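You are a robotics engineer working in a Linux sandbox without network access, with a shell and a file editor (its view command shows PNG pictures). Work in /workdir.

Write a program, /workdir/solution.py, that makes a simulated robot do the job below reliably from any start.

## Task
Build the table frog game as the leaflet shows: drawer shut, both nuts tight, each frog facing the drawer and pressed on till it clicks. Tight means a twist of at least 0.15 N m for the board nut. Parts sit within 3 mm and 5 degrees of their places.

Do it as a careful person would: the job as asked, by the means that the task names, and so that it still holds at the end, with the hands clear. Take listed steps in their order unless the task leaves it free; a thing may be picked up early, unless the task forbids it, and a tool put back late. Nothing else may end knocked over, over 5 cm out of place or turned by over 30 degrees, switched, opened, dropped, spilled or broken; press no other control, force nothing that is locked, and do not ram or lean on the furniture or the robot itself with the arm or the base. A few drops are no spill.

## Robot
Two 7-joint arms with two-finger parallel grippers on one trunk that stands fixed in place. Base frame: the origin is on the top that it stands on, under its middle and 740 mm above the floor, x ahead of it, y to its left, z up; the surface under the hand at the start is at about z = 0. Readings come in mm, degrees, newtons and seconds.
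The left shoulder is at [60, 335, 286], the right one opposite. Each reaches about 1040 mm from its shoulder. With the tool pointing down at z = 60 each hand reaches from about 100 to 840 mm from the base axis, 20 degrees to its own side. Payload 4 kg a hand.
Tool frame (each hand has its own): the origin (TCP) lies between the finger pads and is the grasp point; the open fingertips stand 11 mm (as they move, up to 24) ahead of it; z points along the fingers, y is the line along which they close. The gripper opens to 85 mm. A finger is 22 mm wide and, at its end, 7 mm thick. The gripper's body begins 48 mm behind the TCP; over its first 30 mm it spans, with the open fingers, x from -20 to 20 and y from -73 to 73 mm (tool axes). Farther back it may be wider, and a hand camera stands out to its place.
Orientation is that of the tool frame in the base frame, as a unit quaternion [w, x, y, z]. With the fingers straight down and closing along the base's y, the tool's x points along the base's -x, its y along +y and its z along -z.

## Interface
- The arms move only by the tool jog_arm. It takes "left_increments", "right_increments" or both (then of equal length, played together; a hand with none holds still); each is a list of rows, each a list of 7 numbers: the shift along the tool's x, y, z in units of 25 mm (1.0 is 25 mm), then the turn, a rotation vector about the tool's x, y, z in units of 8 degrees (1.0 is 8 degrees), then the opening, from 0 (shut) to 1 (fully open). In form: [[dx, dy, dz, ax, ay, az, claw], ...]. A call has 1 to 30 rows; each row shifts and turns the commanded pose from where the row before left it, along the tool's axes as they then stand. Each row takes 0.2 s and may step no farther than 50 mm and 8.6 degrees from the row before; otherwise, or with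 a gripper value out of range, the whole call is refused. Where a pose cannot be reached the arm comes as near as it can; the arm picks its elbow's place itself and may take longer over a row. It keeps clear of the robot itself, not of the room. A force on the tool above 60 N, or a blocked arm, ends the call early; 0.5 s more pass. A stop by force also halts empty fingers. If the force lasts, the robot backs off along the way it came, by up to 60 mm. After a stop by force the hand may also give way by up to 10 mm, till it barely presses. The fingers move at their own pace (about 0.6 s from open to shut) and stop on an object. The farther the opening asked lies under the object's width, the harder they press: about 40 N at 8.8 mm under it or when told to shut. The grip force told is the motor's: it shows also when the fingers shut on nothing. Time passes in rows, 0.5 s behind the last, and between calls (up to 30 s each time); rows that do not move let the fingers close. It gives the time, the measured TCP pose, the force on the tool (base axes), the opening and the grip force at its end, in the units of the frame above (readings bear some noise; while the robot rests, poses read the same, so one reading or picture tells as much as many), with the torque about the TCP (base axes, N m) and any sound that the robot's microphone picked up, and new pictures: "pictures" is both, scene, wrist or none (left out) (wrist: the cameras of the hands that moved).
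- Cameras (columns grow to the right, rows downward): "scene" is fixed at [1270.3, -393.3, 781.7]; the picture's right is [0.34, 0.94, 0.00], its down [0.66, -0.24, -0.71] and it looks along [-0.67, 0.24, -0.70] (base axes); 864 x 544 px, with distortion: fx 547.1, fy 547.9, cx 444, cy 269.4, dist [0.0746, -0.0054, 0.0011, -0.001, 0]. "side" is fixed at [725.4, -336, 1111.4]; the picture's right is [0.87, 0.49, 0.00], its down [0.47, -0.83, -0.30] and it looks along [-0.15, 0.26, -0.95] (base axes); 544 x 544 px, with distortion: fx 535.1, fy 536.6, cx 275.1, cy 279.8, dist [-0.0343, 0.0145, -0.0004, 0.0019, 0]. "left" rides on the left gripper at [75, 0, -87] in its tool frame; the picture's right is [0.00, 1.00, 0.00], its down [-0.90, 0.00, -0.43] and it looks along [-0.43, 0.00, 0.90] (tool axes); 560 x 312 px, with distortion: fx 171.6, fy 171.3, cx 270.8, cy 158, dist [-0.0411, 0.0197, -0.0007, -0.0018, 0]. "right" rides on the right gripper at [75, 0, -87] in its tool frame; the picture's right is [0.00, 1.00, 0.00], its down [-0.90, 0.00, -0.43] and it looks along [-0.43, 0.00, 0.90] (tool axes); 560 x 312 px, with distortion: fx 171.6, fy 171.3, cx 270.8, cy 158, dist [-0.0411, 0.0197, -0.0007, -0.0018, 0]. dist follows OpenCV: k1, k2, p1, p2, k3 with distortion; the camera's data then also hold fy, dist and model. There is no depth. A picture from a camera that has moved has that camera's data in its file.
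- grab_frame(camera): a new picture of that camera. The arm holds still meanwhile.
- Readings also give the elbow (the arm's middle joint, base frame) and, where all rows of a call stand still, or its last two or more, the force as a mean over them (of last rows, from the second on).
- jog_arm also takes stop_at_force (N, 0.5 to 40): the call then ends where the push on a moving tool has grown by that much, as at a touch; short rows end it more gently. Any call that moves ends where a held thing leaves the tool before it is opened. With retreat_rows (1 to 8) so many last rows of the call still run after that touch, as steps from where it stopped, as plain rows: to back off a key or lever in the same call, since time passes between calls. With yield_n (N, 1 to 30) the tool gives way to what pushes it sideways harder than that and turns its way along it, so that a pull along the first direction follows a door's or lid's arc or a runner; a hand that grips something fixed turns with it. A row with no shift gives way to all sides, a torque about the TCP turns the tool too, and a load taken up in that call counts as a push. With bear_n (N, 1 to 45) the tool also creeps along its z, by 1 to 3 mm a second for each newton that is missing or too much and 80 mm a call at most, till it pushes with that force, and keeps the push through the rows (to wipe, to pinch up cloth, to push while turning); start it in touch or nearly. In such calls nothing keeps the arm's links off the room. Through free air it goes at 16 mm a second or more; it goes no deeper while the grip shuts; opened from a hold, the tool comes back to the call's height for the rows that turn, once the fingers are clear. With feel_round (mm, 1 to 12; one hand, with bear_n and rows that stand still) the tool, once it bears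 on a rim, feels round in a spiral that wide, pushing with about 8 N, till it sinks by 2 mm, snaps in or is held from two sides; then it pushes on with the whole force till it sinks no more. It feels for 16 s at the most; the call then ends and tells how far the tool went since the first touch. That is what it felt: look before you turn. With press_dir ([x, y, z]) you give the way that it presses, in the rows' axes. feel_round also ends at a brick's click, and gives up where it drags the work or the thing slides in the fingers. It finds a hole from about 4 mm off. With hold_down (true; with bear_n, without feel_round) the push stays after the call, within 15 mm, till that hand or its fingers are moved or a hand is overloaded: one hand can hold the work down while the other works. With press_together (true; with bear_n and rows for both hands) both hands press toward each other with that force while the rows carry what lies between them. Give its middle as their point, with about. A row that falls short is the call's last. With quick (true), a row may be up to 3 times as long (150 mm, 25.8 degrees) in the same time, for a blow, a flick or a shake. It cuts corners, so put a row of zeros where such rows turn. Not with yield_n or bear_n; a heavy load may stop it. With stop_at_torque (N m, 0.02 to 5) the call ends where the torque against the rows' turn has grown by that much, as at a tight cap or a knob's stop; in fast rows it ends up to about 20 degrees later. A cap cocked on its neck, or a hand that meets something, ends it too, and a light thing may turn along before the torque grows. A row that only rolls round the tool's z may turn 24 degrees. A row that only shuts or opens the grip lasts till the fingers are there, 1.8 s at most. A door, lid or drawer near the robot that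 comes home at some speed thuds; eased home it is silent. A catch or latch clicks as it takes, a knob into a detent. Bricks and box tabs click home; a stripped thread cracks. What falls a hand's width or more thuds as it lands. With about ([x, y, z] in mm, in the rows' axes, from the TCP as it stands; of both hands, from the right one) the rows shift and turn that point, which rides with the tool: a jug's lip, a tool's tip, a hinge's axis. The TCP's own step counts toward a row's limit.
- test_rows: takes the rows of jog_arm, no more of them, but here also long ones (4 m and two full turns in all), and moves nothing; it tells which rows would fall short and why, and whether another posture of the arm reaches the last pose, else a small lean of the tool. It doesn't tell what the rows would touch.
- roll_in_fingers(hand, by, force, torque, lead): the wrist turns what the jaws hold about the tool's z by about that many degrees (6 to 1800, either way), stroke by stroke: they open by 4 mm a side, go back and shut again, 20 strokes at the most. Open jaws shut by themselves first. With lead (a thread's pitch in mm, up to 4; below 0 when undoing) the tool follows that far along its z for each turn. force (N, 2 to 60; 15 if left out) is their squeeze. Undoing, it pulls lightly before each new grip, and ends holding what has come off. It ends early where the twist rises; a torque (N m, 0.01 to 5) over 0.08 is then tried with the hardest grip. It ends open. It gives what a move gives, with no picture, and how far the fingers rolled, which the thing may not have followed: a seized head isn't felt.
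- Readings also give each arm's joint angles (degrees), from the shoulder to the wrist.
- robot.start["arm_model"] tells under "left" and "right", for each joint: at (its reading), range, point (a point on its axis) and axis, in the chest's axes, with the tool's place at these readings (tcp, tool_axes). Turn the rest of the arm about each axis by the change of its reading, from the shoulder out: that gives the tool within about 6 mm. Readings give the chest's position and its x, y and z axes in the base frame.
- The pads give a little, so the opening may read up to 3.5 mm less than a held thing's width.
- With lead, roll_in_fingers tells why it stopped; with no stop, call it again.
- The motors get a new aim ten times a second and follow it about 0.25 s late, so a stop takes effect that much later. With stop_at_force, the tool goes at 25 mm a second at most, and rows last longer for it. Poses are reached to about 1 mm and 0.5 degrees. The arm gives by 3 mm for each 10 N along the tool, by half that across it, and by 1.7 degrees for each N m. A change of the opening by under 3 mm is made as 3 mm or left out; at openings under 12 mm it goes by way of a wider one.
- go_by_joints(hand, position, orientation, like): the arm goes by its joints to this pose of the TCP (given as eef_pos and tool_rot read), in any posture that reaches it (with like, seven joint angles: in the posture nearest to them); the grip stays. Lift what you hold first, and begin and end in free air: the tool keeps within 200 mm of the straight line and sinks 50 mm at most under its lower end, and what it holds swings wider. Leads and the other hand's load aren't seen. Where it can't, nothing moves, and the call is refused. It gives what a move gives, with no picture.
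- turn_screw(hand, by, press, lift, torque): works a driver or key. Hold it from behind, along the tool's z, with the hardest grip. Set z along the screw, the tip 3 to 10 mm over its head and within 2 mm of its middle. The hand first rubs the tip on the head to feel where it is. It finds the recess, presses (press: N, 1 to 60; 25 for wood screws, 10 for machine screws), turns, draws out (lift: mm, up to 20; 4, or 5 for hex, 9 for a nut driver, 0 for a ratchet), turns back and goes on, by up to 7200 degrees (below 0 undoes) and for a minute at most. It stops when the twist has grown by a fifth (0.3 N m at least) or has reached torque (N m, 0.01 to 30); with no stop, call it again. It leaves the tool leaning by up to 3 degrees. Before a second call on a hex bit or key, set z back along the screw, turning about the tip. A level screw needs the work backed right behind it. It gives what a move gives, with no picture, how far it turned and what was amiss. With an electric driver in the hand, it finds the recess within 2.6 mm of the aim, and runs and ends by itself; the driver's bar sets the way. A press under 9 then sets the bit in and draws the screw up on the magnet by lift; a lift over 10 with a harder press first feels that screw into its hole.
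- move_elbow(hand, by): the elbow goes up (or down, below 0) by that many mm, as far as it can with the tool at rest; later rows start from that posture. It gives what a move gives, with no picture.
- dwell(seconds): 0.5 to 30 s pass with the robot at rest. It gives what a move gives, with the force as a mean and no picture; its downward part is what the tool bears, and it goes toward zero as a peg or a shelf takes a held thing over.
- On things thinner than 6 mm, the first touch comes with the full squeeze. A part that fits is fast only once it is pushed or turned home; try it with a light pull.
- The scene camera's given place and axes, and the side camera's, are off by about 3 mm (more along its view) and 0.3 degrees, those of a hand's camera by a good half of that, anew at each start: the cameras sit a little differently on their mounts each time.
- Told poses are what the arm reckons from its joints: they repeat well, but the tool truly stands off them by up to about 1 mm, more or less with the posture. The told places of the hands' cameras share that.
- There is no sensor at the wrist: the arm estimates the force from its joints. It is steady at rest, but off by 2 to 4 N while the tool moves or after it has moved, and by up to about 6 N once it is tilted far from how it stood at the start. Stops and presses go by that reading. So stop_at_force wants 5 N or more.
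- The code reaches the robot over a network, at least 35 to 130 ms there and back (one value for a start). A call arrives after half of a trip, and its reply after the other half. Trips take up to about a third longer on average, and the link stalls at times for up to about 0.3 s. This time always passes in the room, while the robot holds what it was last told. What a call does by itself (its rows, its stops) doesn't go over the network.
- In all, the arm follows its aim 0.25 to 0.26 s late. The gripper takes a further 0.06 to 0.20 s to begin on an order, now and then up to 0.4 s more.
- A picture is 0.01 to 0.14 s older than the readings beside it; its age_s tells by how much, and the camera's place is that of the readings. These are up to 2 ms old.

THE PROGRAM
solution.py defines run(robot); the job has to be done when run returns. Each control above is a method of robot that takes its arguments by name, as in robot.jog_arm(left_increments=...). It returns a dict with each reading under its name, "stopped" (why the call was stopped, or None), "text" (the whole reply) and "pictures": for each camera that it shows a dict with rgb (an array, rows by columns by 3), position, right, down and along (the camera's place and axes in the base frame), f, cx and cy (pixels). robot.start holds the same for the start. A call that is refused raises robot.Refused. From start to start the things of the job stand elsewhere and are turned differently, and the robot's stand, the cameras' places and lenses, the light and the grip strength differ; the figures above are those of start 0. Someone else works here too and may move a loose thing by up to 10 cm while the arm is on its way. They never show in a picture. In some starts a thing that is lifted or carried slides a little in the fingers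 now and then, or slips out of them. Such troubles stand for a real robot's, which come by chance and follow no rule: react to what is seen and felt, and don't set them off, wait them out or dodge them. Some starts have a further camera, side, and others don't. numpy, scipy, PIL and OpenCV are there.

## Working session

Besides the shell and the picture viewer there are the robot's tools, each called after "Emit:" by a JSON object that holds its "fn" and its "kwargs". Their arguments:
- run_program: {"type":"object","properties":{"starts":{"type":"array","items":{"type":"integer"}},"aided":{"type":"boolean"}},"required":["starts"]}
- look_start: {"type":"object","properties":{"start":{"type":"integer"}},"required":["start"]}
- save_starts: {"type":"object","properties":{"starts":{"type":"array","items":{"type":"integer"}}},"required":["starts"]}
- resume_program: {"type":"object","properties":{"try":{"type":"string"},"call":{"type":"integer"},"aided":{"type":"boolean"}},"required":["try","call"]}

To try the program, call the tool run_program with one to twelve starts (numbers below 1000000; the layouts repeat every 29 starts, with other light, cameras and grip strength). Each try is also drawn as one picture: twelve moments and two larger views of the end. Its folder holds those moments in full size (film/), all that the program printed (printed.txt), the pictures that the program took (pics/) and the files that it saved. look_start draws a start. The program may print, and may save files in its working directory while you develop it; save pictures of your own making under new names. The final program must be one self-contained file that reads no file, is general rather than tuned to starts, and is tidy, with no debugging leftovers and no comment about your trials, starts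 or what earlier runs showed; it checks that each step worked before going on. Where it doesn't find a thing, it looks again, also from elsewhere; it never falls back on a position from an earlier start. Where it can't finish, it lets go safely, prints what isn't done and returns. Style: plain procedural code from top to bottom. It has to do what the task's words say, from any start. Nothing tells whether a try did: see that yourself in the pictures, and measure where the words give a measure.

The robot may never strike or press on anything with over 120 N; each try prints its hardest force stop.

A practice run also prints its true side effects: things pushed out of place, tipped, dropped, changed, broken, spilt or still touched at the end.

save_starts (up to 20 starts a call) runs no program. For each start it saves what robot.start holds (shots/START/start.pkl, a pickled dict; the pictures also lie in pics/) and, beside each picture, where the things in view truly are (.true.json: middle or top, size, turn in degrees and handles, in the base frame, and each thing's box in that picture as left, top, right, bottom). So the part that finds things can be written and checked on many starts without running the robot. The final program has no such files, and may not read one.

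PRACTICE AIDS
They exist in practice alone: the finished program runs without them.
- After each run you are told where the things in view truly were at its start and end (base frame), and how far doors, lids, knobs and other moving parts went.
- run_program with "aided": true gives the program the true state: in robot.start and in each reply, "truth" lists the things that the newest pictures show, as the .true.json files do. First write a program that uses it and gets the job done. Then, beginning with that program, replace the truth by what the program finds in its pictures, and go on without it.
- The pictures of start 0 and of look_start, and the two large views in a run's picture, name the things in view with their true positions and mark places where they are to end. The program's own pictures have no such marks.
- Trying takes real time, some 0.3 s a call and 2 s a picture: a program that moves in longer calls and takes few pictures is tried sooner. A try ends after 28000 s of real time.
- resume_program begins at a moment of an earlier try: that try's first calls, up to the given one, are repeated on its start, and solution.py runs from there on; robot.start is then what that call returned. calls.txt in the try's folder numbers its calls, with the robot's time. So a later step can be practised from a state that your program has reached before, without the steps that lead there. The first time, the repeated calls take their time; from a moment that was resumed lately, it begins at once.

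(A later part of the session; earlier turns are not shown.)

```bash
cd /workdir && cat dev/i_handle.py
```

```text
# ---------------------------------------------------------------- choosing a hand and a grip

def options_for(name):
    """Each grip of a thing with each hand; those that went wrong before cost more."""
    return [{**grip, "hand": hand, "key": (name, hand, i), "cost": grip["cost"] + S["failures"].get((name, hand, i), 0)}
            for hand in HANDS for i, grip in enumerate(kind_of(name)["grips"])]


def blame(option, cost):
    S["failures"][option["key"]] = S["failures"].get(option["key"], 0) + cost


def has_failed(option):
    return S["failures"].get(option["key"], 0) >= 30


def off_table(poses, option):
    """Whether the hand keeps off the table at each of these tool poses."""
    blocks = hand_blocks(option["width"])
    return (clearance(poses, blocks[:10], [TABLE]) > 0.5) & (clearance(poses, blocks[10:], [TABLE]) > 8)


def workable(name, options, track, stage):
    """The options with which a thing can be led along a track of its poses, and be let go at the end; the best first.

    Each gets, under the stage's name, the posture to begin in: "take" goes the way backward, "put" forward."""
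    found = []
    for hand in HANDS:
        still = thing_blocks(name, *HANDS) + parked_blocks(hand)
        mine = [o for o in options if o["hand"] == hand and off_table(track[-1] @ o["pose"], o)[0]]
        poses = [o["pose"] @ o["slant"] if stage == "take" else o["pose"] for o in mine]
        paths = np.array([[T @ pose for T in track] + [backed(track[-1] @ pose, d) for d in (20, 45, 70)]
                          for pose in poses])
        rooms = np.array([clearance(path, hand_blocks(o["gape"]), still + [column(hand)]).min()
                          for o, path in zip(mine, paths)])
        free = np.flatnonzero(rooms > 0.5)
        if len(free):
            Q, costs = postures_for(hand, paths[free] if stage == "take" else paths[free, ::-1], still + [TABLE])
            found += [{**mine[i], stage: q, "cost": mine[i]["cost"] + cost + 3 * max(0, 8 - rooms[i])}
                      for i, q, cost in zip(free, Q, costs) if np.isfinite(cost)]
    return sorted(found, key=lambda option: option["cost"])


def downward(T):
    return [raised(T, 70), raised(T, 25), T]


def way_out(name):
    """The poses, from the top down, through which a thing is lifted: higher if it lies on other things."""
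    T = pose_of(name)
    resting = T if S["things"][name]["on"] else settled(kind_of(name), T)
    return downward(resting)[bool(S["things"][name]["on"]) or resting is not T:]


def table_poses(inset, step, turns):
    spots = level_grid(MIDDLE, step, 1500 // step)[:, :2]
    spots = spots[off_known_table(spots, inset) == 0]
    return np.array([shift(*spot) for spot in spots])[:, None] @ [turn("z", yaw) for yaw in turns]


def awkwardness(spots):
    """Grows where an arm has to stretch for a spot, or to fold."""
    far = np.linalg.norm(np.reshape(spots, (-1, 1, 2)) - [S["arm"][hand]["points"][1, :2] for hand in HANDS], axis=2)
    near = np.minimum(far.min(1) - 330, np.linalg.norm(np.reshape(spots, (-1, 2)), axis=1) - 280)
    return 0.1 * np.maximum(0, far.max(1) - 560) + 0.2 * np.maximum(0, -near)


def free_poses(name, rest, reserved):
    """Poses in which a thing could rest on the table, clear of everything, the roomy and handy ones first."""
    skin = apply(rest, kind_of(name)["skin"][:, :3])
    middle, half = (skin.max(0) + skin.min(0))[:2] / 2, np.ptp(skin, axis=0)[:2] / 2
    frames = table_poses(10 + half.min() / 2, 20, yaw_of(pose_of("cabinet")) + np.arange(0, 360, 45)).reshape(-1, 4, 4)
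    still = thing_blocks(name, *HANDS) + POST + [column(hand) for hand in HANDS]
    room = clearance(frames, [block(-half[0], half[0], -half[1], half[1], 0, 150)], still + list(reserved), 80.0)
    cost = awkwardness(frames[:, :2, 3]) - 0.4 * room + RANDOM.uniform(0, 15, len(frames))
    cost += 0.01 * np.linalg.norm(frames[:, :2, 3] - pose_of(name)[:2, 3], axis=1)
    return [frames[i] @ shift(*-middle) @ rest for i in np.argsort(cost) if room[i] > 8]


def plan_stopover(name, taking, wanted, reserved):
    """A grip, and a pose on the table in which the thing can be taken by a wanted grip, or else be stood up."""
    lying = max(kind_of(name)["rests"], key=lambda rest: rest[2, :3] @ pose_of(name)[2, :3])
    standing = [o for o in options_for(name) if off_table(np.array([o["tipped"], lying]) @ o["pose"], o).all()]
    untipped = [{**o, "tipped": np.eye(4)} for o in taking]
    for rest, later, first in ((np.eye(4), wanted, taking), (lying, standing, untipped)):
        first = [{**o, "pose": o["tipped"] @ o["pose"]} for o in first]
        first = [o for o in first if off_table(rest @ o["pose"], o)[0]][:8]
        plans = []
        for i, T in enumerate(free_poses(name, rest, reserved)[:300] if first and later else []):
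            putting = workable(name, first, downward(T), "put")
            again = putting and workable(name, later[:10], downward(T)[1:], "take")
            if again:
                best = putting[0]
                option = {**best, "pose": inv(best["tipped"]) @ best["pose"]}
                plans.append((best["cost"] + again[0]["cost"] + len(plans), option, T @ best["tipped"]))
            if len(plans) == 8 or (plans and i > 80):
                break
        if plans:
            return min(plans, key=lambda plan: plan[0])
    return np.inf, None, None


def arms_apart(Q):
    """How far each arm keeps from the other arm and its hand, given a posture for each hand."""
    left, right = (arm_blocks(hand, Q[hand]) for hand in HANDS)
    return min(clearance(np.eye(4), left[:2], right, 90.0)[0], clearance(np.eye(4), right[:2], left, 90.0)[0])


def plan_handover(name, taking, wanted):
    """A grip, and the other hand's grip that takes the thing over from it in the air, each with its posture there."""
    def have_room(first, then):
        way = [inv(first["pose"]) @ backed(then["pose"], back) for back in (0, 25, 70)]
        return np.all(clearance(way, hand_blocks(then["gape"]), hand_blocks(first["gape"])) > 5)

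    pairs = [(first, then) for first in taking[:30] for then in wanted
             if first["hand"] != then["hand"] and have_room(first, then)]
    poses = np.array([nudge([*RANDOM.normal([430, 0, 330], [70, 110, 40]), *vector]) @ shift(*-kind_of(name)["middle"])
                      for vector in Rotation.from_quat(RANDOM.normal(size=(500, 4))).as_rotvec(degrees=True)])
    still, plans = thing_blocks(name) + POST + [TABLE], []
    for pair in sorted(pairs, key=lambda pair: pair[0]["cost"] + pair[1]["cost"] + RANDOM.uniform(0, 10))[:8]:
        fit = poses[np.all([(poses @ o["pose"])[:, 2, 2] < 0.25 for o in pair], 0)][:60]
        fit = fit[np.all([clearance(fit @ o["pose"], hand_blocks(85), still) > 30 for o in pair], 0)]
        if len(fit):
            first, then = pair
            A, a = postures_for(first["hand"], fit[:, None] @ [backed(first["pose"], d) for d in (70, 35, 0)], still)
            B, b = postures_for(then["hand"], fit[:, None] @ [backed(then["pose"], d) for d in (0, 35, 70)], still)
            costs = a + b + first["cost"] + then["cost"]
            for i in np.argsort(costs)[:6]:
                if arms_apart({first["hand"]: A[i], then["hand"]: B[i]}) > 80:
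                    plans.append((costs[i], {**first, "put": A[i]}, {**then, "take": B[i]}))
    return min(plans + [(np.inf, None, None)], key=lambda plan: plan[0])


def arc(length, degrees):
    """The shift of a plate's free edge while the plate is raised, from lying along x, about its other edge."""
    return shift(length * (np.cos(np.radians(degrees)) - 1) + degrees / 22, 0, length * np.sin(np.radians(degrees)))


def plan_raising(name):
    """For the backboard lying flat: a frame on one edge, the length across, a hand to bar that edge and one to lift."""
    def pushers(x, yaw, lean, width, slants):
        poses = [flat(x, 0, yaw, 22 * np.sin(np.radians(lean)) + 5) @ DOWN @ turn("y", -lean) @ turn("x", slant)
                 @ shift(11, 0, -fingertip(width) - 0.13 * abs(slant)) for slant in slants]
        return [{"hand": hand, "pose": pose, "width": width, "gape": width, "slant": np.eye(4), "cost": 5 * abs(slant)}
                for hand in HANDS for pose, slant in zip(poses, slants)]

    T, plans = on_table(kind_of(name), pose_of(name)), []
    upward = flat(*apply(T, kind_of(name)["middle"])[:2], np.degrees(np.arctan2(T[1, 2], T[0, 2])))
    for yaw, length, extra in ((0, 128, 0), (90, 180, 100), (270, 180, 100), (180, 128, 150)):
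        frame = upward @ turn("z", yaw) @ shift(-length / 2)
        track = [frame @ arc(length, degrees) for degrees in (90, 60, 30, 0)]
        bars = workable(name, pushers(-8, 0, 30, 50, (0,)) + pushers(-8, 0, 30, 0, (-25, 25)), [frame], "take")
        lifters = pushers(length + 10, 180, 9, 50, (0,)) + pushers(length + 10, 180, 9, 0, (-20, 20))
        for lifter in bars and workable(name, lifters, track, "take"):
            hand, q = lifter["hand"], lifter["take"]
            ends = q, follow(hand, q, track[0] @ lifter["pose"], 8)[0][0]
            for bar in bars:
                if bar["hand"] != hand and all(arms_apart({bar["hand"]: bar["take"], hand: end}) > 40 for end in ends):
                    plans.append((bar["cost"] + lifter["cost"] + extra, frame, length, bar, lifter))
    return min(plans, key=lambda plan: plan[0] + RANDOM.uniform(0, 80))[1:] if plans else None


# ---------------------------------------------------------------- keeping track of things

SPINS = (0, -15, 15, -30, 30, 45)  # by which the wheel may have turned about its axle


def fit_wheel(views, T, spreads):
    """Fits the wheel, which may have spun about its axle; the pose returned has the spin of T."""
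    spreads, screens = [*spreads[:3], 8, *spreads[3:]], thing_blocks("wheel")
    fits = [refine(views, KINDS["wheel"], T @ spun(spin), spreads, screens, (4, 3, 2, 1.5, 1.5), T) for spin in SPINS]
    found, share = max(fits, key=lambda fit: fit[1])
    return found @ spun(-rotvec(inv(T) @ found)[0]), share


def locate(views, name, slack=3.0):
    """Corrects the pose of a thing, after that of what bears it, by pictures; slack is how far off it may be."""
    part, on = shape_of(name), S["things"][name]["on"]
    if on in S["things"]:
        locate(views, on, slack)
    T, screens = pose_of(name), thing_blocks(name)
    starts = [T]
    if on == "holder":
        starts += [T @ shift(along) @ turn("x", lean) for along in (0, -8, 8) for lean in (0, -5, 5, -10, 10)][1:]
    if name in PLACES and is_in(name) and gap(T, home_of(name))[0] > 2:
        starts += [home_of(name)]
    if part["round"]:
        starts += [T @ turn("z", yaw) for yaw in range(30, 360, 30)]
    if name.startswith("nut") and not on:
        starts += [T @ part["rests"][1]]
    if on in S["things"]:
        spreads, axes = np.array([0.6, 0.6, 0.4, 1, 0.4, 0.4]) * slack, T
    elif on or settled(part, T) is T:
        spreads, axes = np.full(6, 0.7 * slack), T
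    else:
        rocking = 2.5 if part["round"] and T[2, 2] < 0.9 else 0.2
        spreads, axes = np.array([slack, slack, 0.3 * slack, rocking, rocking, slack]), np.eye(4)
        starts = [on_table(part, start) for start in starts] if slack > 1 else starts
    spreads[5] = 0.01 if part["symmetry"] <= 10 else 12 if part["round"] and T[2, 2] > 0.9 else spreads[5]
    fit = lambda T: refine(views, part, T, spreads, screens, (4, 3, 2, 1.5), axes)
    if name == "wheel" and on == "board":
        fits = [fit_wheel(views, start, [1.8, 1.8, 2.5, 1.2, 1.2]) for start in (T, home_of(name))]
    else:
        fits = [best_fit(fit, starts[0], 4, 0.7, 0 if name == "wheel" else 6)] + [fit(start) for start in starts[1:]]
    if on is None and slack > 1 and max(share for _, share in fits) < 0.72:
        fits += [fit(found) for merit, found, _ in search(name, views, T[:3, 3], 110, 2) if merit > sure(name)]
    T, share = fits[np.argmax([share + 0.04 * (i == 0) for i, (_, share) in enumerate(fits)])]
    DBG('  locate', name, '%.2f' % share, D(inv(pose_of(name)) @ T), 'others %.2f' % max([f[1] for f in fits if gap(f[0], T)[1] > 20] + [0]) if part["round"] else '', len(views), ERR(name, T))
    if share < (0.58 if part["round"] else 0.5):
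        S["lost"].add(name)
        raise Trouble(f"the {name} isn't where it was")
    T = by_paint(views, name, T)
    far, angle = gap(pose_of(name), T)
    put(name, T, on)
    if far > 15 or angle > 15:
        raise Trouble(f"the {name} has moved")


def inspect(name):
    """Corrects the pose of a thing by pictures from two sides; tells whether one of them at least shows it there."""
    views = views_round(apply(pose_of(name), kind_of(name)["middle"]), 2, 200 if kind_of(name)["cell"] > 3 else 160)
    for some in [views, views] + [[view] for view in views]:
        lost = set(S["lost"])
        try:
            locate(some, name)
            return True
        except Trouble:
            S["lost"] = lost
    return False


def see_held(views, hand):
    """Corrects, by pictures, how a thing sits in the fingers: it may have slid down or swung between the pads."""
    name = held_by(hand)
    part, grip = kind_of(name), S["things"][name]["grip"]["pose"]
    seat = S["things"][name]["pose"] @ grip
    seat = seat if part["round"] else nudge([seat[0, 3], 0, seat[2, 3], 0, rotvec(seat)[1], 0])
    axes = tool(hand) @ shift(0, 0, fingertip(opening_of(hand)) - 8)
    axes = axes @ turn("y", np.degrees(np.arctan2(-axes[2, 0], -axes[2, 2])))
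    roll, twist = (0.5, 8) if part["round"] else (1.5, 0.01 if part["symmetry"] <= 10 else 1.5)
    spreads = [len(views), 0.5, 4, roll, 4, twist]
    part = {**part, "middle": apply(inv(pose_of(name)), axes[:3, 3])}
    by_axle = name == "wheel" and abs(grip[0, 1]) > 0.9
    starts = [raised(tool(hand) @ start @ inv(grip), -down) @ spun(spin)
              for start in (seat, np.eye(4)) for down in (0, 5, 10) for spin in SPINS[:None if by_axle else 1]]
    swung = [axes @ shift(0, 0, down) @ turn("y", angle) @ inv(axes) @ starts[0]
             for angle in (-8, 8, -16, 16, -26, 26) for down in (-6, 4)]
    fit = lambda start: refine(views, part, start, spreads, thing_blocks(name), axes=axes)
    fits = [fit(start) for start in starts]
    fits += [fit(start) for start in swung if max(share for _, share in fits) < 0.62]
    merits = [share + 0.03 * (i == 0) - 0.08 * (i >= len(starts)) for i, (_, share) in enumerate(fits)]
    T, share = fits[np.argmax(merits)]
    T = T @ spun(-rotvec(inv(pose_of(name)) @ T)[0] * by_axle)
    DBG('  held', name, '%.2f' % share, D(inv(tool(hand)) @ T @ grip), len(views), ERR(name, T))
    if share > 0.45:
        put(name, T, hand)


def find_lost():
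    """Looks again for each thing that wasn't where it was thought to be; one that was dropped may lie anyhow."""
    for name, thing in S["things"].items():
        if name in S["lost"] and thing["on"] not in HANDS:
            if thing.pop("dropped", False) or not is_found(name) or not inspect(name):
                find_again(name)
< truncated lines 267-308 >
..."gape"])
        glide(hand, backed(tool(hand), 70), pace=15)
        S["lost"].add(name)
        raise Trouble(f"the fingers didn't get hold of the {name}")
    bearer, gape, lifted = S["things"][name]["on"], S["things"][name].get("grip", option)["gape"], way_out(name)
    x, _, z = (inv(tool(hand)) @ pose_of(name) @ option["pose"])[:3, 3]
    S["things"][name].update(on=hand, pose=shift(x, 0, z) @ inv(option["pose"]), grip=option)
    if bearer in HANDS:
        set_claw(bearer, gape)
        glide(bearer, backed(tool(bearer), 70), pace=12)
    elif not bearer and len(lifted) == 2:
        glide(hand, raised(tool(hand), 25), pace=6)
    elif glide(hand, raised(tool(hand), lifted[0][2, 3] - lifted[-1][2, 3]), pace=4, stop_at_force=9 if bearer else 18):
        let_go(hand)
        put(name, pose_of(name), bearer)
        S["lost"].add(name)
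        raise Trouble(f"the {name} is stuck")
    if bearer not in HANDS and len(lifted) == 2:
        glide(hand, backed(tool(hand), 45), pace=12)
    blame(option, -15)
    see_held([look(hand)], hand)


def holding(name, T):
    """The tool pose that brings a held thing into this pose."""
    return T @ inv(S["things"][name]["pose"])


def set_down(hand, T):
    """Lowers the held thing onto the table."""
    name = held_by(hand)
    see_held([look(hand)], hand)
    glide(hand, holding(name, raised(T, 60)), holding(name, raised(T, 20)), pace=12)
    glide(hand, holding(name, raised(T, -2)), pace=4, stop_at_force=7)
    DBG('  set down', name, D(inv(T) @ pose_of(name)), S["now"][hand + "_ft_force"])
    if pose_of(name)[2, 3] - T[2, 3] > (20 if has_failed(S["things"][name]["grip"]) else 7):
        glide(hand, raised(tool(hand), 60), pace=12)
        raise Trouble(f"something is in the way under the {name}")
    let_go(hand)
    put(name, on_table(kind_of(name), pose_of(name)))
    locate([look(hand)], name)


def carry(name, option):
    """Takes a thing, unless the hand has it already, and brings it to the start of the option's track."""
    if not held_by(option["hand"]):
        pick(name, option)
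    park(other(option["hand"]))
    travel(option["hand"], option["put"])


def takings(name, options):
    """Of these options, the ones by which a thing can be taken now; or the one by which it is held."""
    thing = S["things"][name]
    if thing["on"] in HANDS:
        grip = thing["grip"]
        return [{**grip, "pose": inv(thing["pose"]), "cost": 0, "final": grip["final"] and not has_failed(grip)}]
    return workable(name, options, way_out(name), "take")


def finals(name):
    return sorted((option for option in options_for(name) if option["final"]), key=lambda option: option["cost"])


def plan_drag(name):
    """Shifts, from the last one back, that lead a thing past the others to a place where the hands get at it."""
    T, part, size = pose_of(name), kind_of(name), 41
    moves = np.array([shift(*point) for point in level_grid((0, 0, 0), 20, size)])
    still = thing_blocks(name, *HANDS) + POST + [column(hand) for hand in HANDS]
    room = clearance(moves @ raised(T, 2), part["blocks"], still, 60.0)
    spots = (apply(T, part["middle"]) + moves[:, :3, 3])[:, :2]
    toll = (2 * np.maximum(0, 8 - room) + 0.2 * off_known_table(spots, 30)).reshape(size, size)
    far = np.where(np.arange(size ** 2) == size ** 2 // 2, 0, 1e6).reshape(size, size)
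    for _ in range(size):
        far = np.minimum(far, ndimage.grey_erosion(far, structure=-np.hypot(*np.mgrid[-1:2, -1:2])) + toll)
    cost = far.ravel() + 0.3 * (awkwardness(spots) - room) + RANDOM.uniform(0, 5, size ** 2) + 1e3 * (far.ravel() < 1.5)
    thing, ends = dict(S["things"][name]), np.argsort(cost)[:200:3]
    for end in (*ends, ends[0]):
        put(name, on_table(part, moves[end] @ T))
        if plan_raising(name) if name == "backboard" else takings(name, options_for(name)):
            break
    S["things"][name].update(thing)
    path = [end]
    while far.flat[path[-1]]:
        near = np.flatnonzero(np.linalg.norm(spots - spots[path[-1]], axis=1) < 30)
        path.append(near[far.flat[near].argmin()])
    return list(moves[path])


def drag(name):
    """Presses shut fingers on a thing that no grip gets at, and draws it to where there is more room."""
    T, part, moves = pose_of(name), kind_of(name), plan_drag(name)
    skin, middle = apply(T, part["skin"][:, :3]), apply(T, part["middle"])
    top = max(skin, key=lambda point: point[2] - 2 * np.linalg.norm((point - middle)[:2]))
    touches = [grip for closing in range(0, 180, 30) for z, leans in ((10, (0,)), (13, (-15, 15, -30, 30, -50, 50)))
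               for grip in turned(inv(T), grips(top + z * UP, 0, closing, leans, 0))]
    S["lost"].add(name)
    while len(moves) > 1:
        track = [move @ T for move in moves[:-1:3]] + [raised(T, 8)]
        if workable(name, [{**grip, "hand": hand} for hand in HANDS for grip in touches], track, "take"):
            hand, _ = reach_for(name, touches, track)
            glide(hand, raised(tool(hand), -20), pace=3, stop_at_force=6)
            DBG('drag', name, moves[0][:3, 3], len(moves), P(T), P(tool(hand)), S["now"][hand + "_ft_force"])
            glide(hand, *[move @ tool(hand) for move in moves[::-1]], pace=8, bear_n=7,
                  press_dir=(-UP @ tool(hand)[:3, :3]).tolist())
            DBG('  dragged', P(tool(hand)), S["now"][hand + "_ft_force"])
            glide(hand, raised(tool(hand), 10), backed(raised(tool(hand), 10), 60), pace=10)
            put(name, moves[0] @ T)
            S["things"][name]["dropped"] = settled(part, T) is T
            raise Trouble(f"the {name} had to be drawn into the open")
        moves = moves[1 + len(moves) // 4:]
    raise Trouble(f"no hand gets at the {name}")


def plumb(name, hand, foot):
    """Shifts the hand that presses on a plate's upper edge till it is seen upright; foot's y is the lower edge."""
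    part = kind_of(name)
    for _ in range(4):
        views = [look(camera) for camera in HANDS]
        starts = [foot @ shift(off) @ turn("y", lean) @ inv(foot) @ pose_of(name) for off in (0, -6, 6, 12)
                  for lean in range(-12, 13, 4)]
        fits = [refine(views, part, start, [4, 6, 1, 0.5, 3, 3], thing_blocks(name), axes=foot) for start in starts]
        T, share = max(fits, key=lambda fit: fit[1])
        tilt = rotvec(inv(foot) @ T @ inv(pose_of(name)) @ foot)[1]
        overhang = 2 * apply(T, part["middle"])[2] * np.sin(np.radians(tilt))
        DBG('  plumb', '%.2f %.1f' % (share, overhang), D(inv(foot) @ T @ inv(pose_of(name)) @ foot), ERR(name, T))
        if share < 0.45 or abs(overhang) < 2:
            return
        bear(hand, -UP, 9, 5, shift(*-overhang * foot[:3, 0]), hold_down=True)


def raise_plate(name, frame, length, bar, lifter):
    """Pushes a lying plate against one hand's fingertips, and tips it up with the other's till it stands."""
    lying = inv(frame) @ on_table(kind_of(name), pose_of(name))
    park(lifter["hand"])
    for option in (bar, lifter):
        hand = option["hand"]
        set_claw(hand, option["gape"])
        travel(hand, option["take"])
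        glide(hand, raised(frame, 10) @ option["pose"], pace=10, stop_at_force=12)
        glide(hand, raised(frame, -9) @ option["pose"], pace=2, stop_at_force=6)
        glide(hand, raised(tool(hand), 1))
        DBG('  at the edge', D(inv(frame) @ tool(hand) @ inv(option["pose"])), S["now"][hand + "_ft_force"])
    glide(hand, frame @ shift(-26) @ inv(frame) @ tool(hand), pace=3, stop_at_force=7)
    bear(hand, -frame[:3, 0], 9, 5, hold_down=True)
    start = inv(frame) @ tool(hand)
    DBG('  pinched', D(start @ inv(lifter["pose"])), S["now"][hand + "_ft_force"])
    for degrees in range(15, 91, 15):
        inward = (frame @ turn("y", 7.5 - degrees))[:3, 0]
        bear(hand, -inward, 9, 6, frame @ arc(length, degrees) @ start @ inv(tool(hand)), hold_down=True)
        DBG('  raised', degrees, D(inv(frame @ arc(length, degrees) @ start) @ tool(hand)), S["now"][hand + "_ft_force"])
    foot = frame @ shift((start @ inv(lifter["pose"]))[0, 3] + 18)
    put(name, foot @ turn("y", -90) @ lying)
    plumb(name, hand, foot)
    glide(hand, raised(tool(hand), 8), pace=2)
    glide(hand, raised(tool(hand), 50), pace=10)
    glide(bar["hand"], backed(tool(bar["hand"]), 70), pace=6)
    S["lost"].add(name)
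    raise Trouble(f"the {name} had to be stood up")


def move_aside(name, wanted, reserved=()):
    """Moves a thing toward where a wanted grip gets at it: to a free spot, into the other hand or into the open."""
    empty_hands(name)
    held = S["things"][name]["on"] in HANDS
    taking = [option for option in takings(name, options_for(name)) if held or not has_failed(option)]
    _, option, T = plan_stopover(name, taking, wanted, reserved) if name != "backboard" else (0, None, None)
    if option:
        DBG('stopover', name, P(T))
        carry(name, option)
        set_down(option["hand"], T)
        return
    for later in (wanted, options_for(name)):
        _, option, then = plan_handover(name, taking, later)
        if option:
            DBG('handover', name, option["key"], then["key"])
            carry(name, option)
            see_held([look(option["hand"])], option["hand"])
            pick(name, then)
            return
    if held:
        raise Trouble(f"there is no way to take the {name} anew")
    if not inspect(name):
        S["lost"].add(name)
        raise Trouble(f"the {name} isn't where it was")
    lying = name == "backboard" and apply(pose_of(name), kind_of(name)["skin"][:, :3])[:, 2].max() < 13
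    raising = lying and plan_raising(name)
    if raising:
        DBG('raise', P(raising[0]), raising[1], raising[2]["hand"], raising[2]["gape"], raising[3]["gape"])
        raise_plate(name, *raising)
    elif taking or not takings(name, options_for(name)):
        drag(name)


def empty_hands(but=None):
    for hand in HANDS:
        if held_by(hand) not in (None, but):
            move_aside(held_by(hand), finals(held_by(hand)))


def fetch(name, track):
    """Brings a thing to the start of a track, in a grip that can lead it along that; returns the hand."""
    empty_hands(name)
    for _ in range(4):
        ending = workable(name, finals(name), track, "put")
        direct = workable(name, [option for option in takings(name, ending) if option["final"]], track, "put")
        DBG('fetch', name, len(ending), len(direct), ['%.0f' % o["cost"] for o in direct[:3]])
        if direct:
            carry(name, direct[0])
            return direct[0]["hand"]
        if not ending:
            break
        move_aside(name, ending)
    raise Trouble(f"no grip leads the {name} to its place")


def reach_for(name, ways, track):
    """Brings an empty hand, in the best of these grips, to the last of a thing's poses; returns hand and grip."""
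    empty_hands()
    options = workable(name, [{**grip, "hand": hand} for hand in HANDS for grip in ways], track, "take")
    if not options:
        raise Trouble(f"no hand gets at the {name}")
    come_near(options[0])
    glide(options[0]["hand"], track[-1] @ options[0]["pose"], pace=10, stop_at_force=12)
    return options[0]["hand"], options[0]["pose"]


def watch(hand, point, way):
    """Brings the other hand to where it sees a point by the held thing from the front or the back, clear of its way."""
    arm = arm_blocks(hand, joints(hand))[:2]
    body = placed(tool(hand), hand_blocks(85)[10:])
    busy = [(frame, half, radius + 40) for frame, half, radius in arm]
    busy += placed(tool(hand), hand_blocks(85) + blocks_on(hand))
    poses = [aimed(point, distance, yaw_of(pose_of(held_by(hand))) + face + aside, lean)
             for aside in (0, -20, 20, -40, 40, -55, 55) for distance, lean in ((270, -30), (330, -25))
             for face in (90, 270)]
    poses = [T for T in poses if not hidden((T @ MOUNT)[:3, 3], point[None], arm + body, 10)[0]]
    set_claw(other(hand), 85)
    with suppress(NoWay):
        if poses and go_to(other(hand), poses, busy + placed(shift(*way), busy)):
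            S["watcher"] = other(hand)
    DBG('  watch', S["watcher"], D(inv(pose_of(held_by(hand))) @ tool(other(hand)) @ MOUNT))


def pictures_of_work(hand, slack):
    """A hand's picture of the work and, if the other hand watches, that one's too, set right by what both see well."""
    views = [look(hand)]
    if S["watcher"]:
        both = "drawer" if held_by(hand) == "drawer" else "cabinet"
        if both == "drawer":
            see_held(views, hand)
        else:
            locate(views, both, slack)
        second, T = look(other(hand)), pose_of(both)
        fit = lambda T: refine([second], shape_of(both), T, [2, 2, 2, 0.2, 0.2, 0.3], thing_blocks(both))
        seen, share = best_fit(fit, T, 3, 0.75, 0)
        DBG('  witness', '%.2f' % share, D(inv(T) @ seen))
        if share > 0.35 and np.all(np.less(gap(T, seen), (7, 2))):
            views.append({**second, "pose": T @ inv(seen) @ second["pose"]})
    return views


def look_at_work(hand, base, slack):
    """Corrects, by pictures, the poses of what a hand holds and of the thing that it is to go into."""
    views = pictures_of_work(hand, slack)
    see_held(views, hand)
    locate(views, base, slack)


def aim(hand, base, goal):
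    """Brings the held thing into a pose given in another thing's frame, by pictures that show them both."""
    name = held_by(hand)
    for slack in (3, 1, 1, 1):
        look_at_work(hand, base, slack)
        far, angle = gap(pose_of(name), pose_of(base) @ goal)
        DBG('  aim', D(inv(pose_of(base) @ goal) @ pose_of(name)))
        glide(hand, holding(name, pose_of(base) @ goal), pace=10, stop_at_force=12)
        if far < 2 and angle < 1.5:
            return


def insert(hand, base, goal, depth):
    """Lowers the held thing, by depth, into its goal in the base's frame; where it catches, it feels for the opening.

    A thing that is wedged is left as it is."""
    name = held_by(hand)

    def left():
        return (inv(pose_of(base) @ goal) @ pose_of(name))[2, 3]

    def lower(far):
        stopped = glide(hand, shift(*-pose_of(base)[:3, 2] * far) @ tool(hand), pace=4, stop_at_force=7)
        DBG('  slid', D(inv(pose_of(base) @ goal) @ pose_of(name)), S["now"][hand + "_ft_force"])
        return stopped

    for feel in (2, 3, 4):
        aim(hand, base, raised(goal, depth + 4))
        lower(left() + 1)
        if left() > max(depth - 4, depth / 2):
            bear(hand, -UP, 9, feel_round=feel)
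            DBG('  felt', D(inv(pose_of(base) @ goal) @ pose_of(name)), S["now"][hand + "_ft_force"])
        if 2 < left() < depth - 2:
            lower(left() + 1)
        see_held(pictures_of_work(hand, 1), hand)
        DBG('  inserted', D(inv(pose_of(base) @ goal) @ pose_of(name)), S["now"][hand + "_ft_force"])
        if left() < max(2.3, depth / 3) or (lower(left() - depth - 8) and left() < depth - 2):
            return
    raise Trouble(f"the {name} doesn't go into the {base}")
```

```bash
cd /workdir && sed -n 262,312p dev/i_handle.py; cat dev/k_run.py
```

```text
    """Looks again for each thing that wasn't where it was thought to be; one that was dropped may lie anyhow."""
    for name, thing in S["things"].items():
        if name in S["lost"] and thing["on"] not in HANDS:
            if thing.pop("dropped", False) or not is_found(name) or not inspect(name):
                find_again(name)
                note_place(name)
        S["lost"].discard(name)


# ---------------------------------------------------------------- taking and putting

def let_go(hand):
    """Opens the fingers and draws the hand back; what it held stays on the table unless it is told otherwise."""
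    name = held_by(hand)
    put(name, pose_of(name))
    set_claw(hand, S["things"][name]["grip"]["gape"])
    glide(hand, backed(tool(hand), 70), pace=15)


def come_near(option, name=None):
    """Brings a hand, with its fingers set, to where it begins its way to a grip."""
    if not name or held_by(other(option["hand"])) != name:
        park(other(option["hand"]))
    set_claw(option["hand"], option["gape"])
    travel(option["hand"], option["take"])


def pick(name, option):
    """Takes a thing with this hand and grip, and lifts it."""
    hand = option["hand"]
    blame(option, 15)
    DBG('pick', name, option["key"], '%.0f' % option["cost"], P(pose_of(name)), P(pose_of(name) @ option["pose"]))
    planned = pose_of(name) @ option["pose"]
    come_near(option, name)
    locate([look(hand)], name)
    if max(gap(planned, pose_of(name) @ option["pose"])) > 10:
        raise Trouble(f"the {name} lies otherwise than it seemed")
    grasp = pose_of(name) @ option["pose"] @ option["slant"]
    glide(hand, backed(grasp, 60), backed(grasp, 30), pace=12)
    glide(hand, grasp, pace=5, stop_at_force=10)
    arrived = gap(tool(hand), grasp)[0] < 3
    if arrived:
        glide(hand, blend(grasp, pose_of(name) @ option["pose"], 0.65), pace=2)
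        set_claw(hand, 0)
    DBG('  grasp', D(inv(grasp) @ tool(hand)), 'opening', opening_of(hand), 'of', option["width"], S["now"][hand + "_grip_force"])
    if not arrived or abs(opening_of(hand) - option["width"] + 1) > 4.5:
        set_claw(hand, option["gape"])
        glide(hand, backed(tool(hand), 70), pace=15)
        S["lost"].add(name)
        raise Trouble(f"the fingers didn't get hold of the {name}")
    bearer, gape, lifted = S["things"][name]["on"], S["things"][name].get("grip", option)["gape"], way_out(name)


def check():
    """Looks at the game from all sides, and more closely at each part that shows and isn't seen in its place."""
    views = views_round(apply(pose_of("cabinet"), (0, 0, 70)), 4, 240)
    for name in ("drawer", "small frog 1", "small frog 2", "big frog", "wheel", "backboard"):
        seen = S["things"][name]["pose"]
        with suppress(Trouble):
            locate(views, name)
        DBG('  check', name, D(inv(home_of(name)) @ pose_of(name)))
        if is_done(name):
            S["things"][name]["pose"] = seen
        else:
            S["lost"].add(name)
    find_lost()
    return all(map(is_done, PLACES))


def clear_hands():
    """Puts down what the hands still hold, as gently as can be, and takes them away."""
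    for hand in HANDS:
        name = held_by(hand)
        try:
            _, option, T = plan_stopover(name, takings(name, []), options_for(name), ()) if name else (0, None, None)
            if option:
                carry(name, option)
                set_down(hand, T)
        except Trouble as trouble:
            print(trouble)
        try:
            if held_by(hand):
                glide(hand, raised(tool(hand), -tool(hand)[2, 3]), pace=5, stop_at_force=7)
                let_go(hand)
            park(hand)
        except Trouble as trouble:
            print(trouble)


def persist(step, tries):
    """Repeats a step, after looking for what was lost, until it tells that it is done."""
    for _ in range(tries):
        try:
            find_lost()
            if step():
                return True
        except (Trouble, ValueError, IndexError) as trouble:  # the latter two: a fit or a plan had nothing to go on
            print(trouble)
            DBG('TROUBLE', trouble)
            for name in filter(None, map(held_by, HANDS)):
                blame(S["things"][name]["grip"], 10)
    return False


def build():
    """Puts in, in the leaflet's order, each part that isn't in its place yet; then checks the whole."""
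    steps = {"drawer": fit_drawer, "nut": fit_nut, "small frog": fit_frog, "big frog": fit_frog}
    for name in PLACES:
        step = steps.get(S["things"][name]["kind"], lower_in)
        if not persist(lambda: is_done(name) or step(name), 20):
            raise Stuck(f"the {name} doesn't get into its place")
        checkpoint(name)
    return check()


def run(robot):
    """Finds the parts, builds the game and takes the hands away."""
    dev_begin(robot)
    try:
        if not persist(survey, 3):
            raise Stuck("the parts aren't to be seen clearly")
        checkpoint('survey')
        if not persist(build, 3):
            raise Stuck("not all parts stay in their places")
        print("The game is built.")
    except Stuck as reason:
        print(f"Not finished: {reason}. Not in place: {', '.join(name for name in PLACES if not is_done(name))}.")
    finally:
        clear_hands()
        true_report()
```

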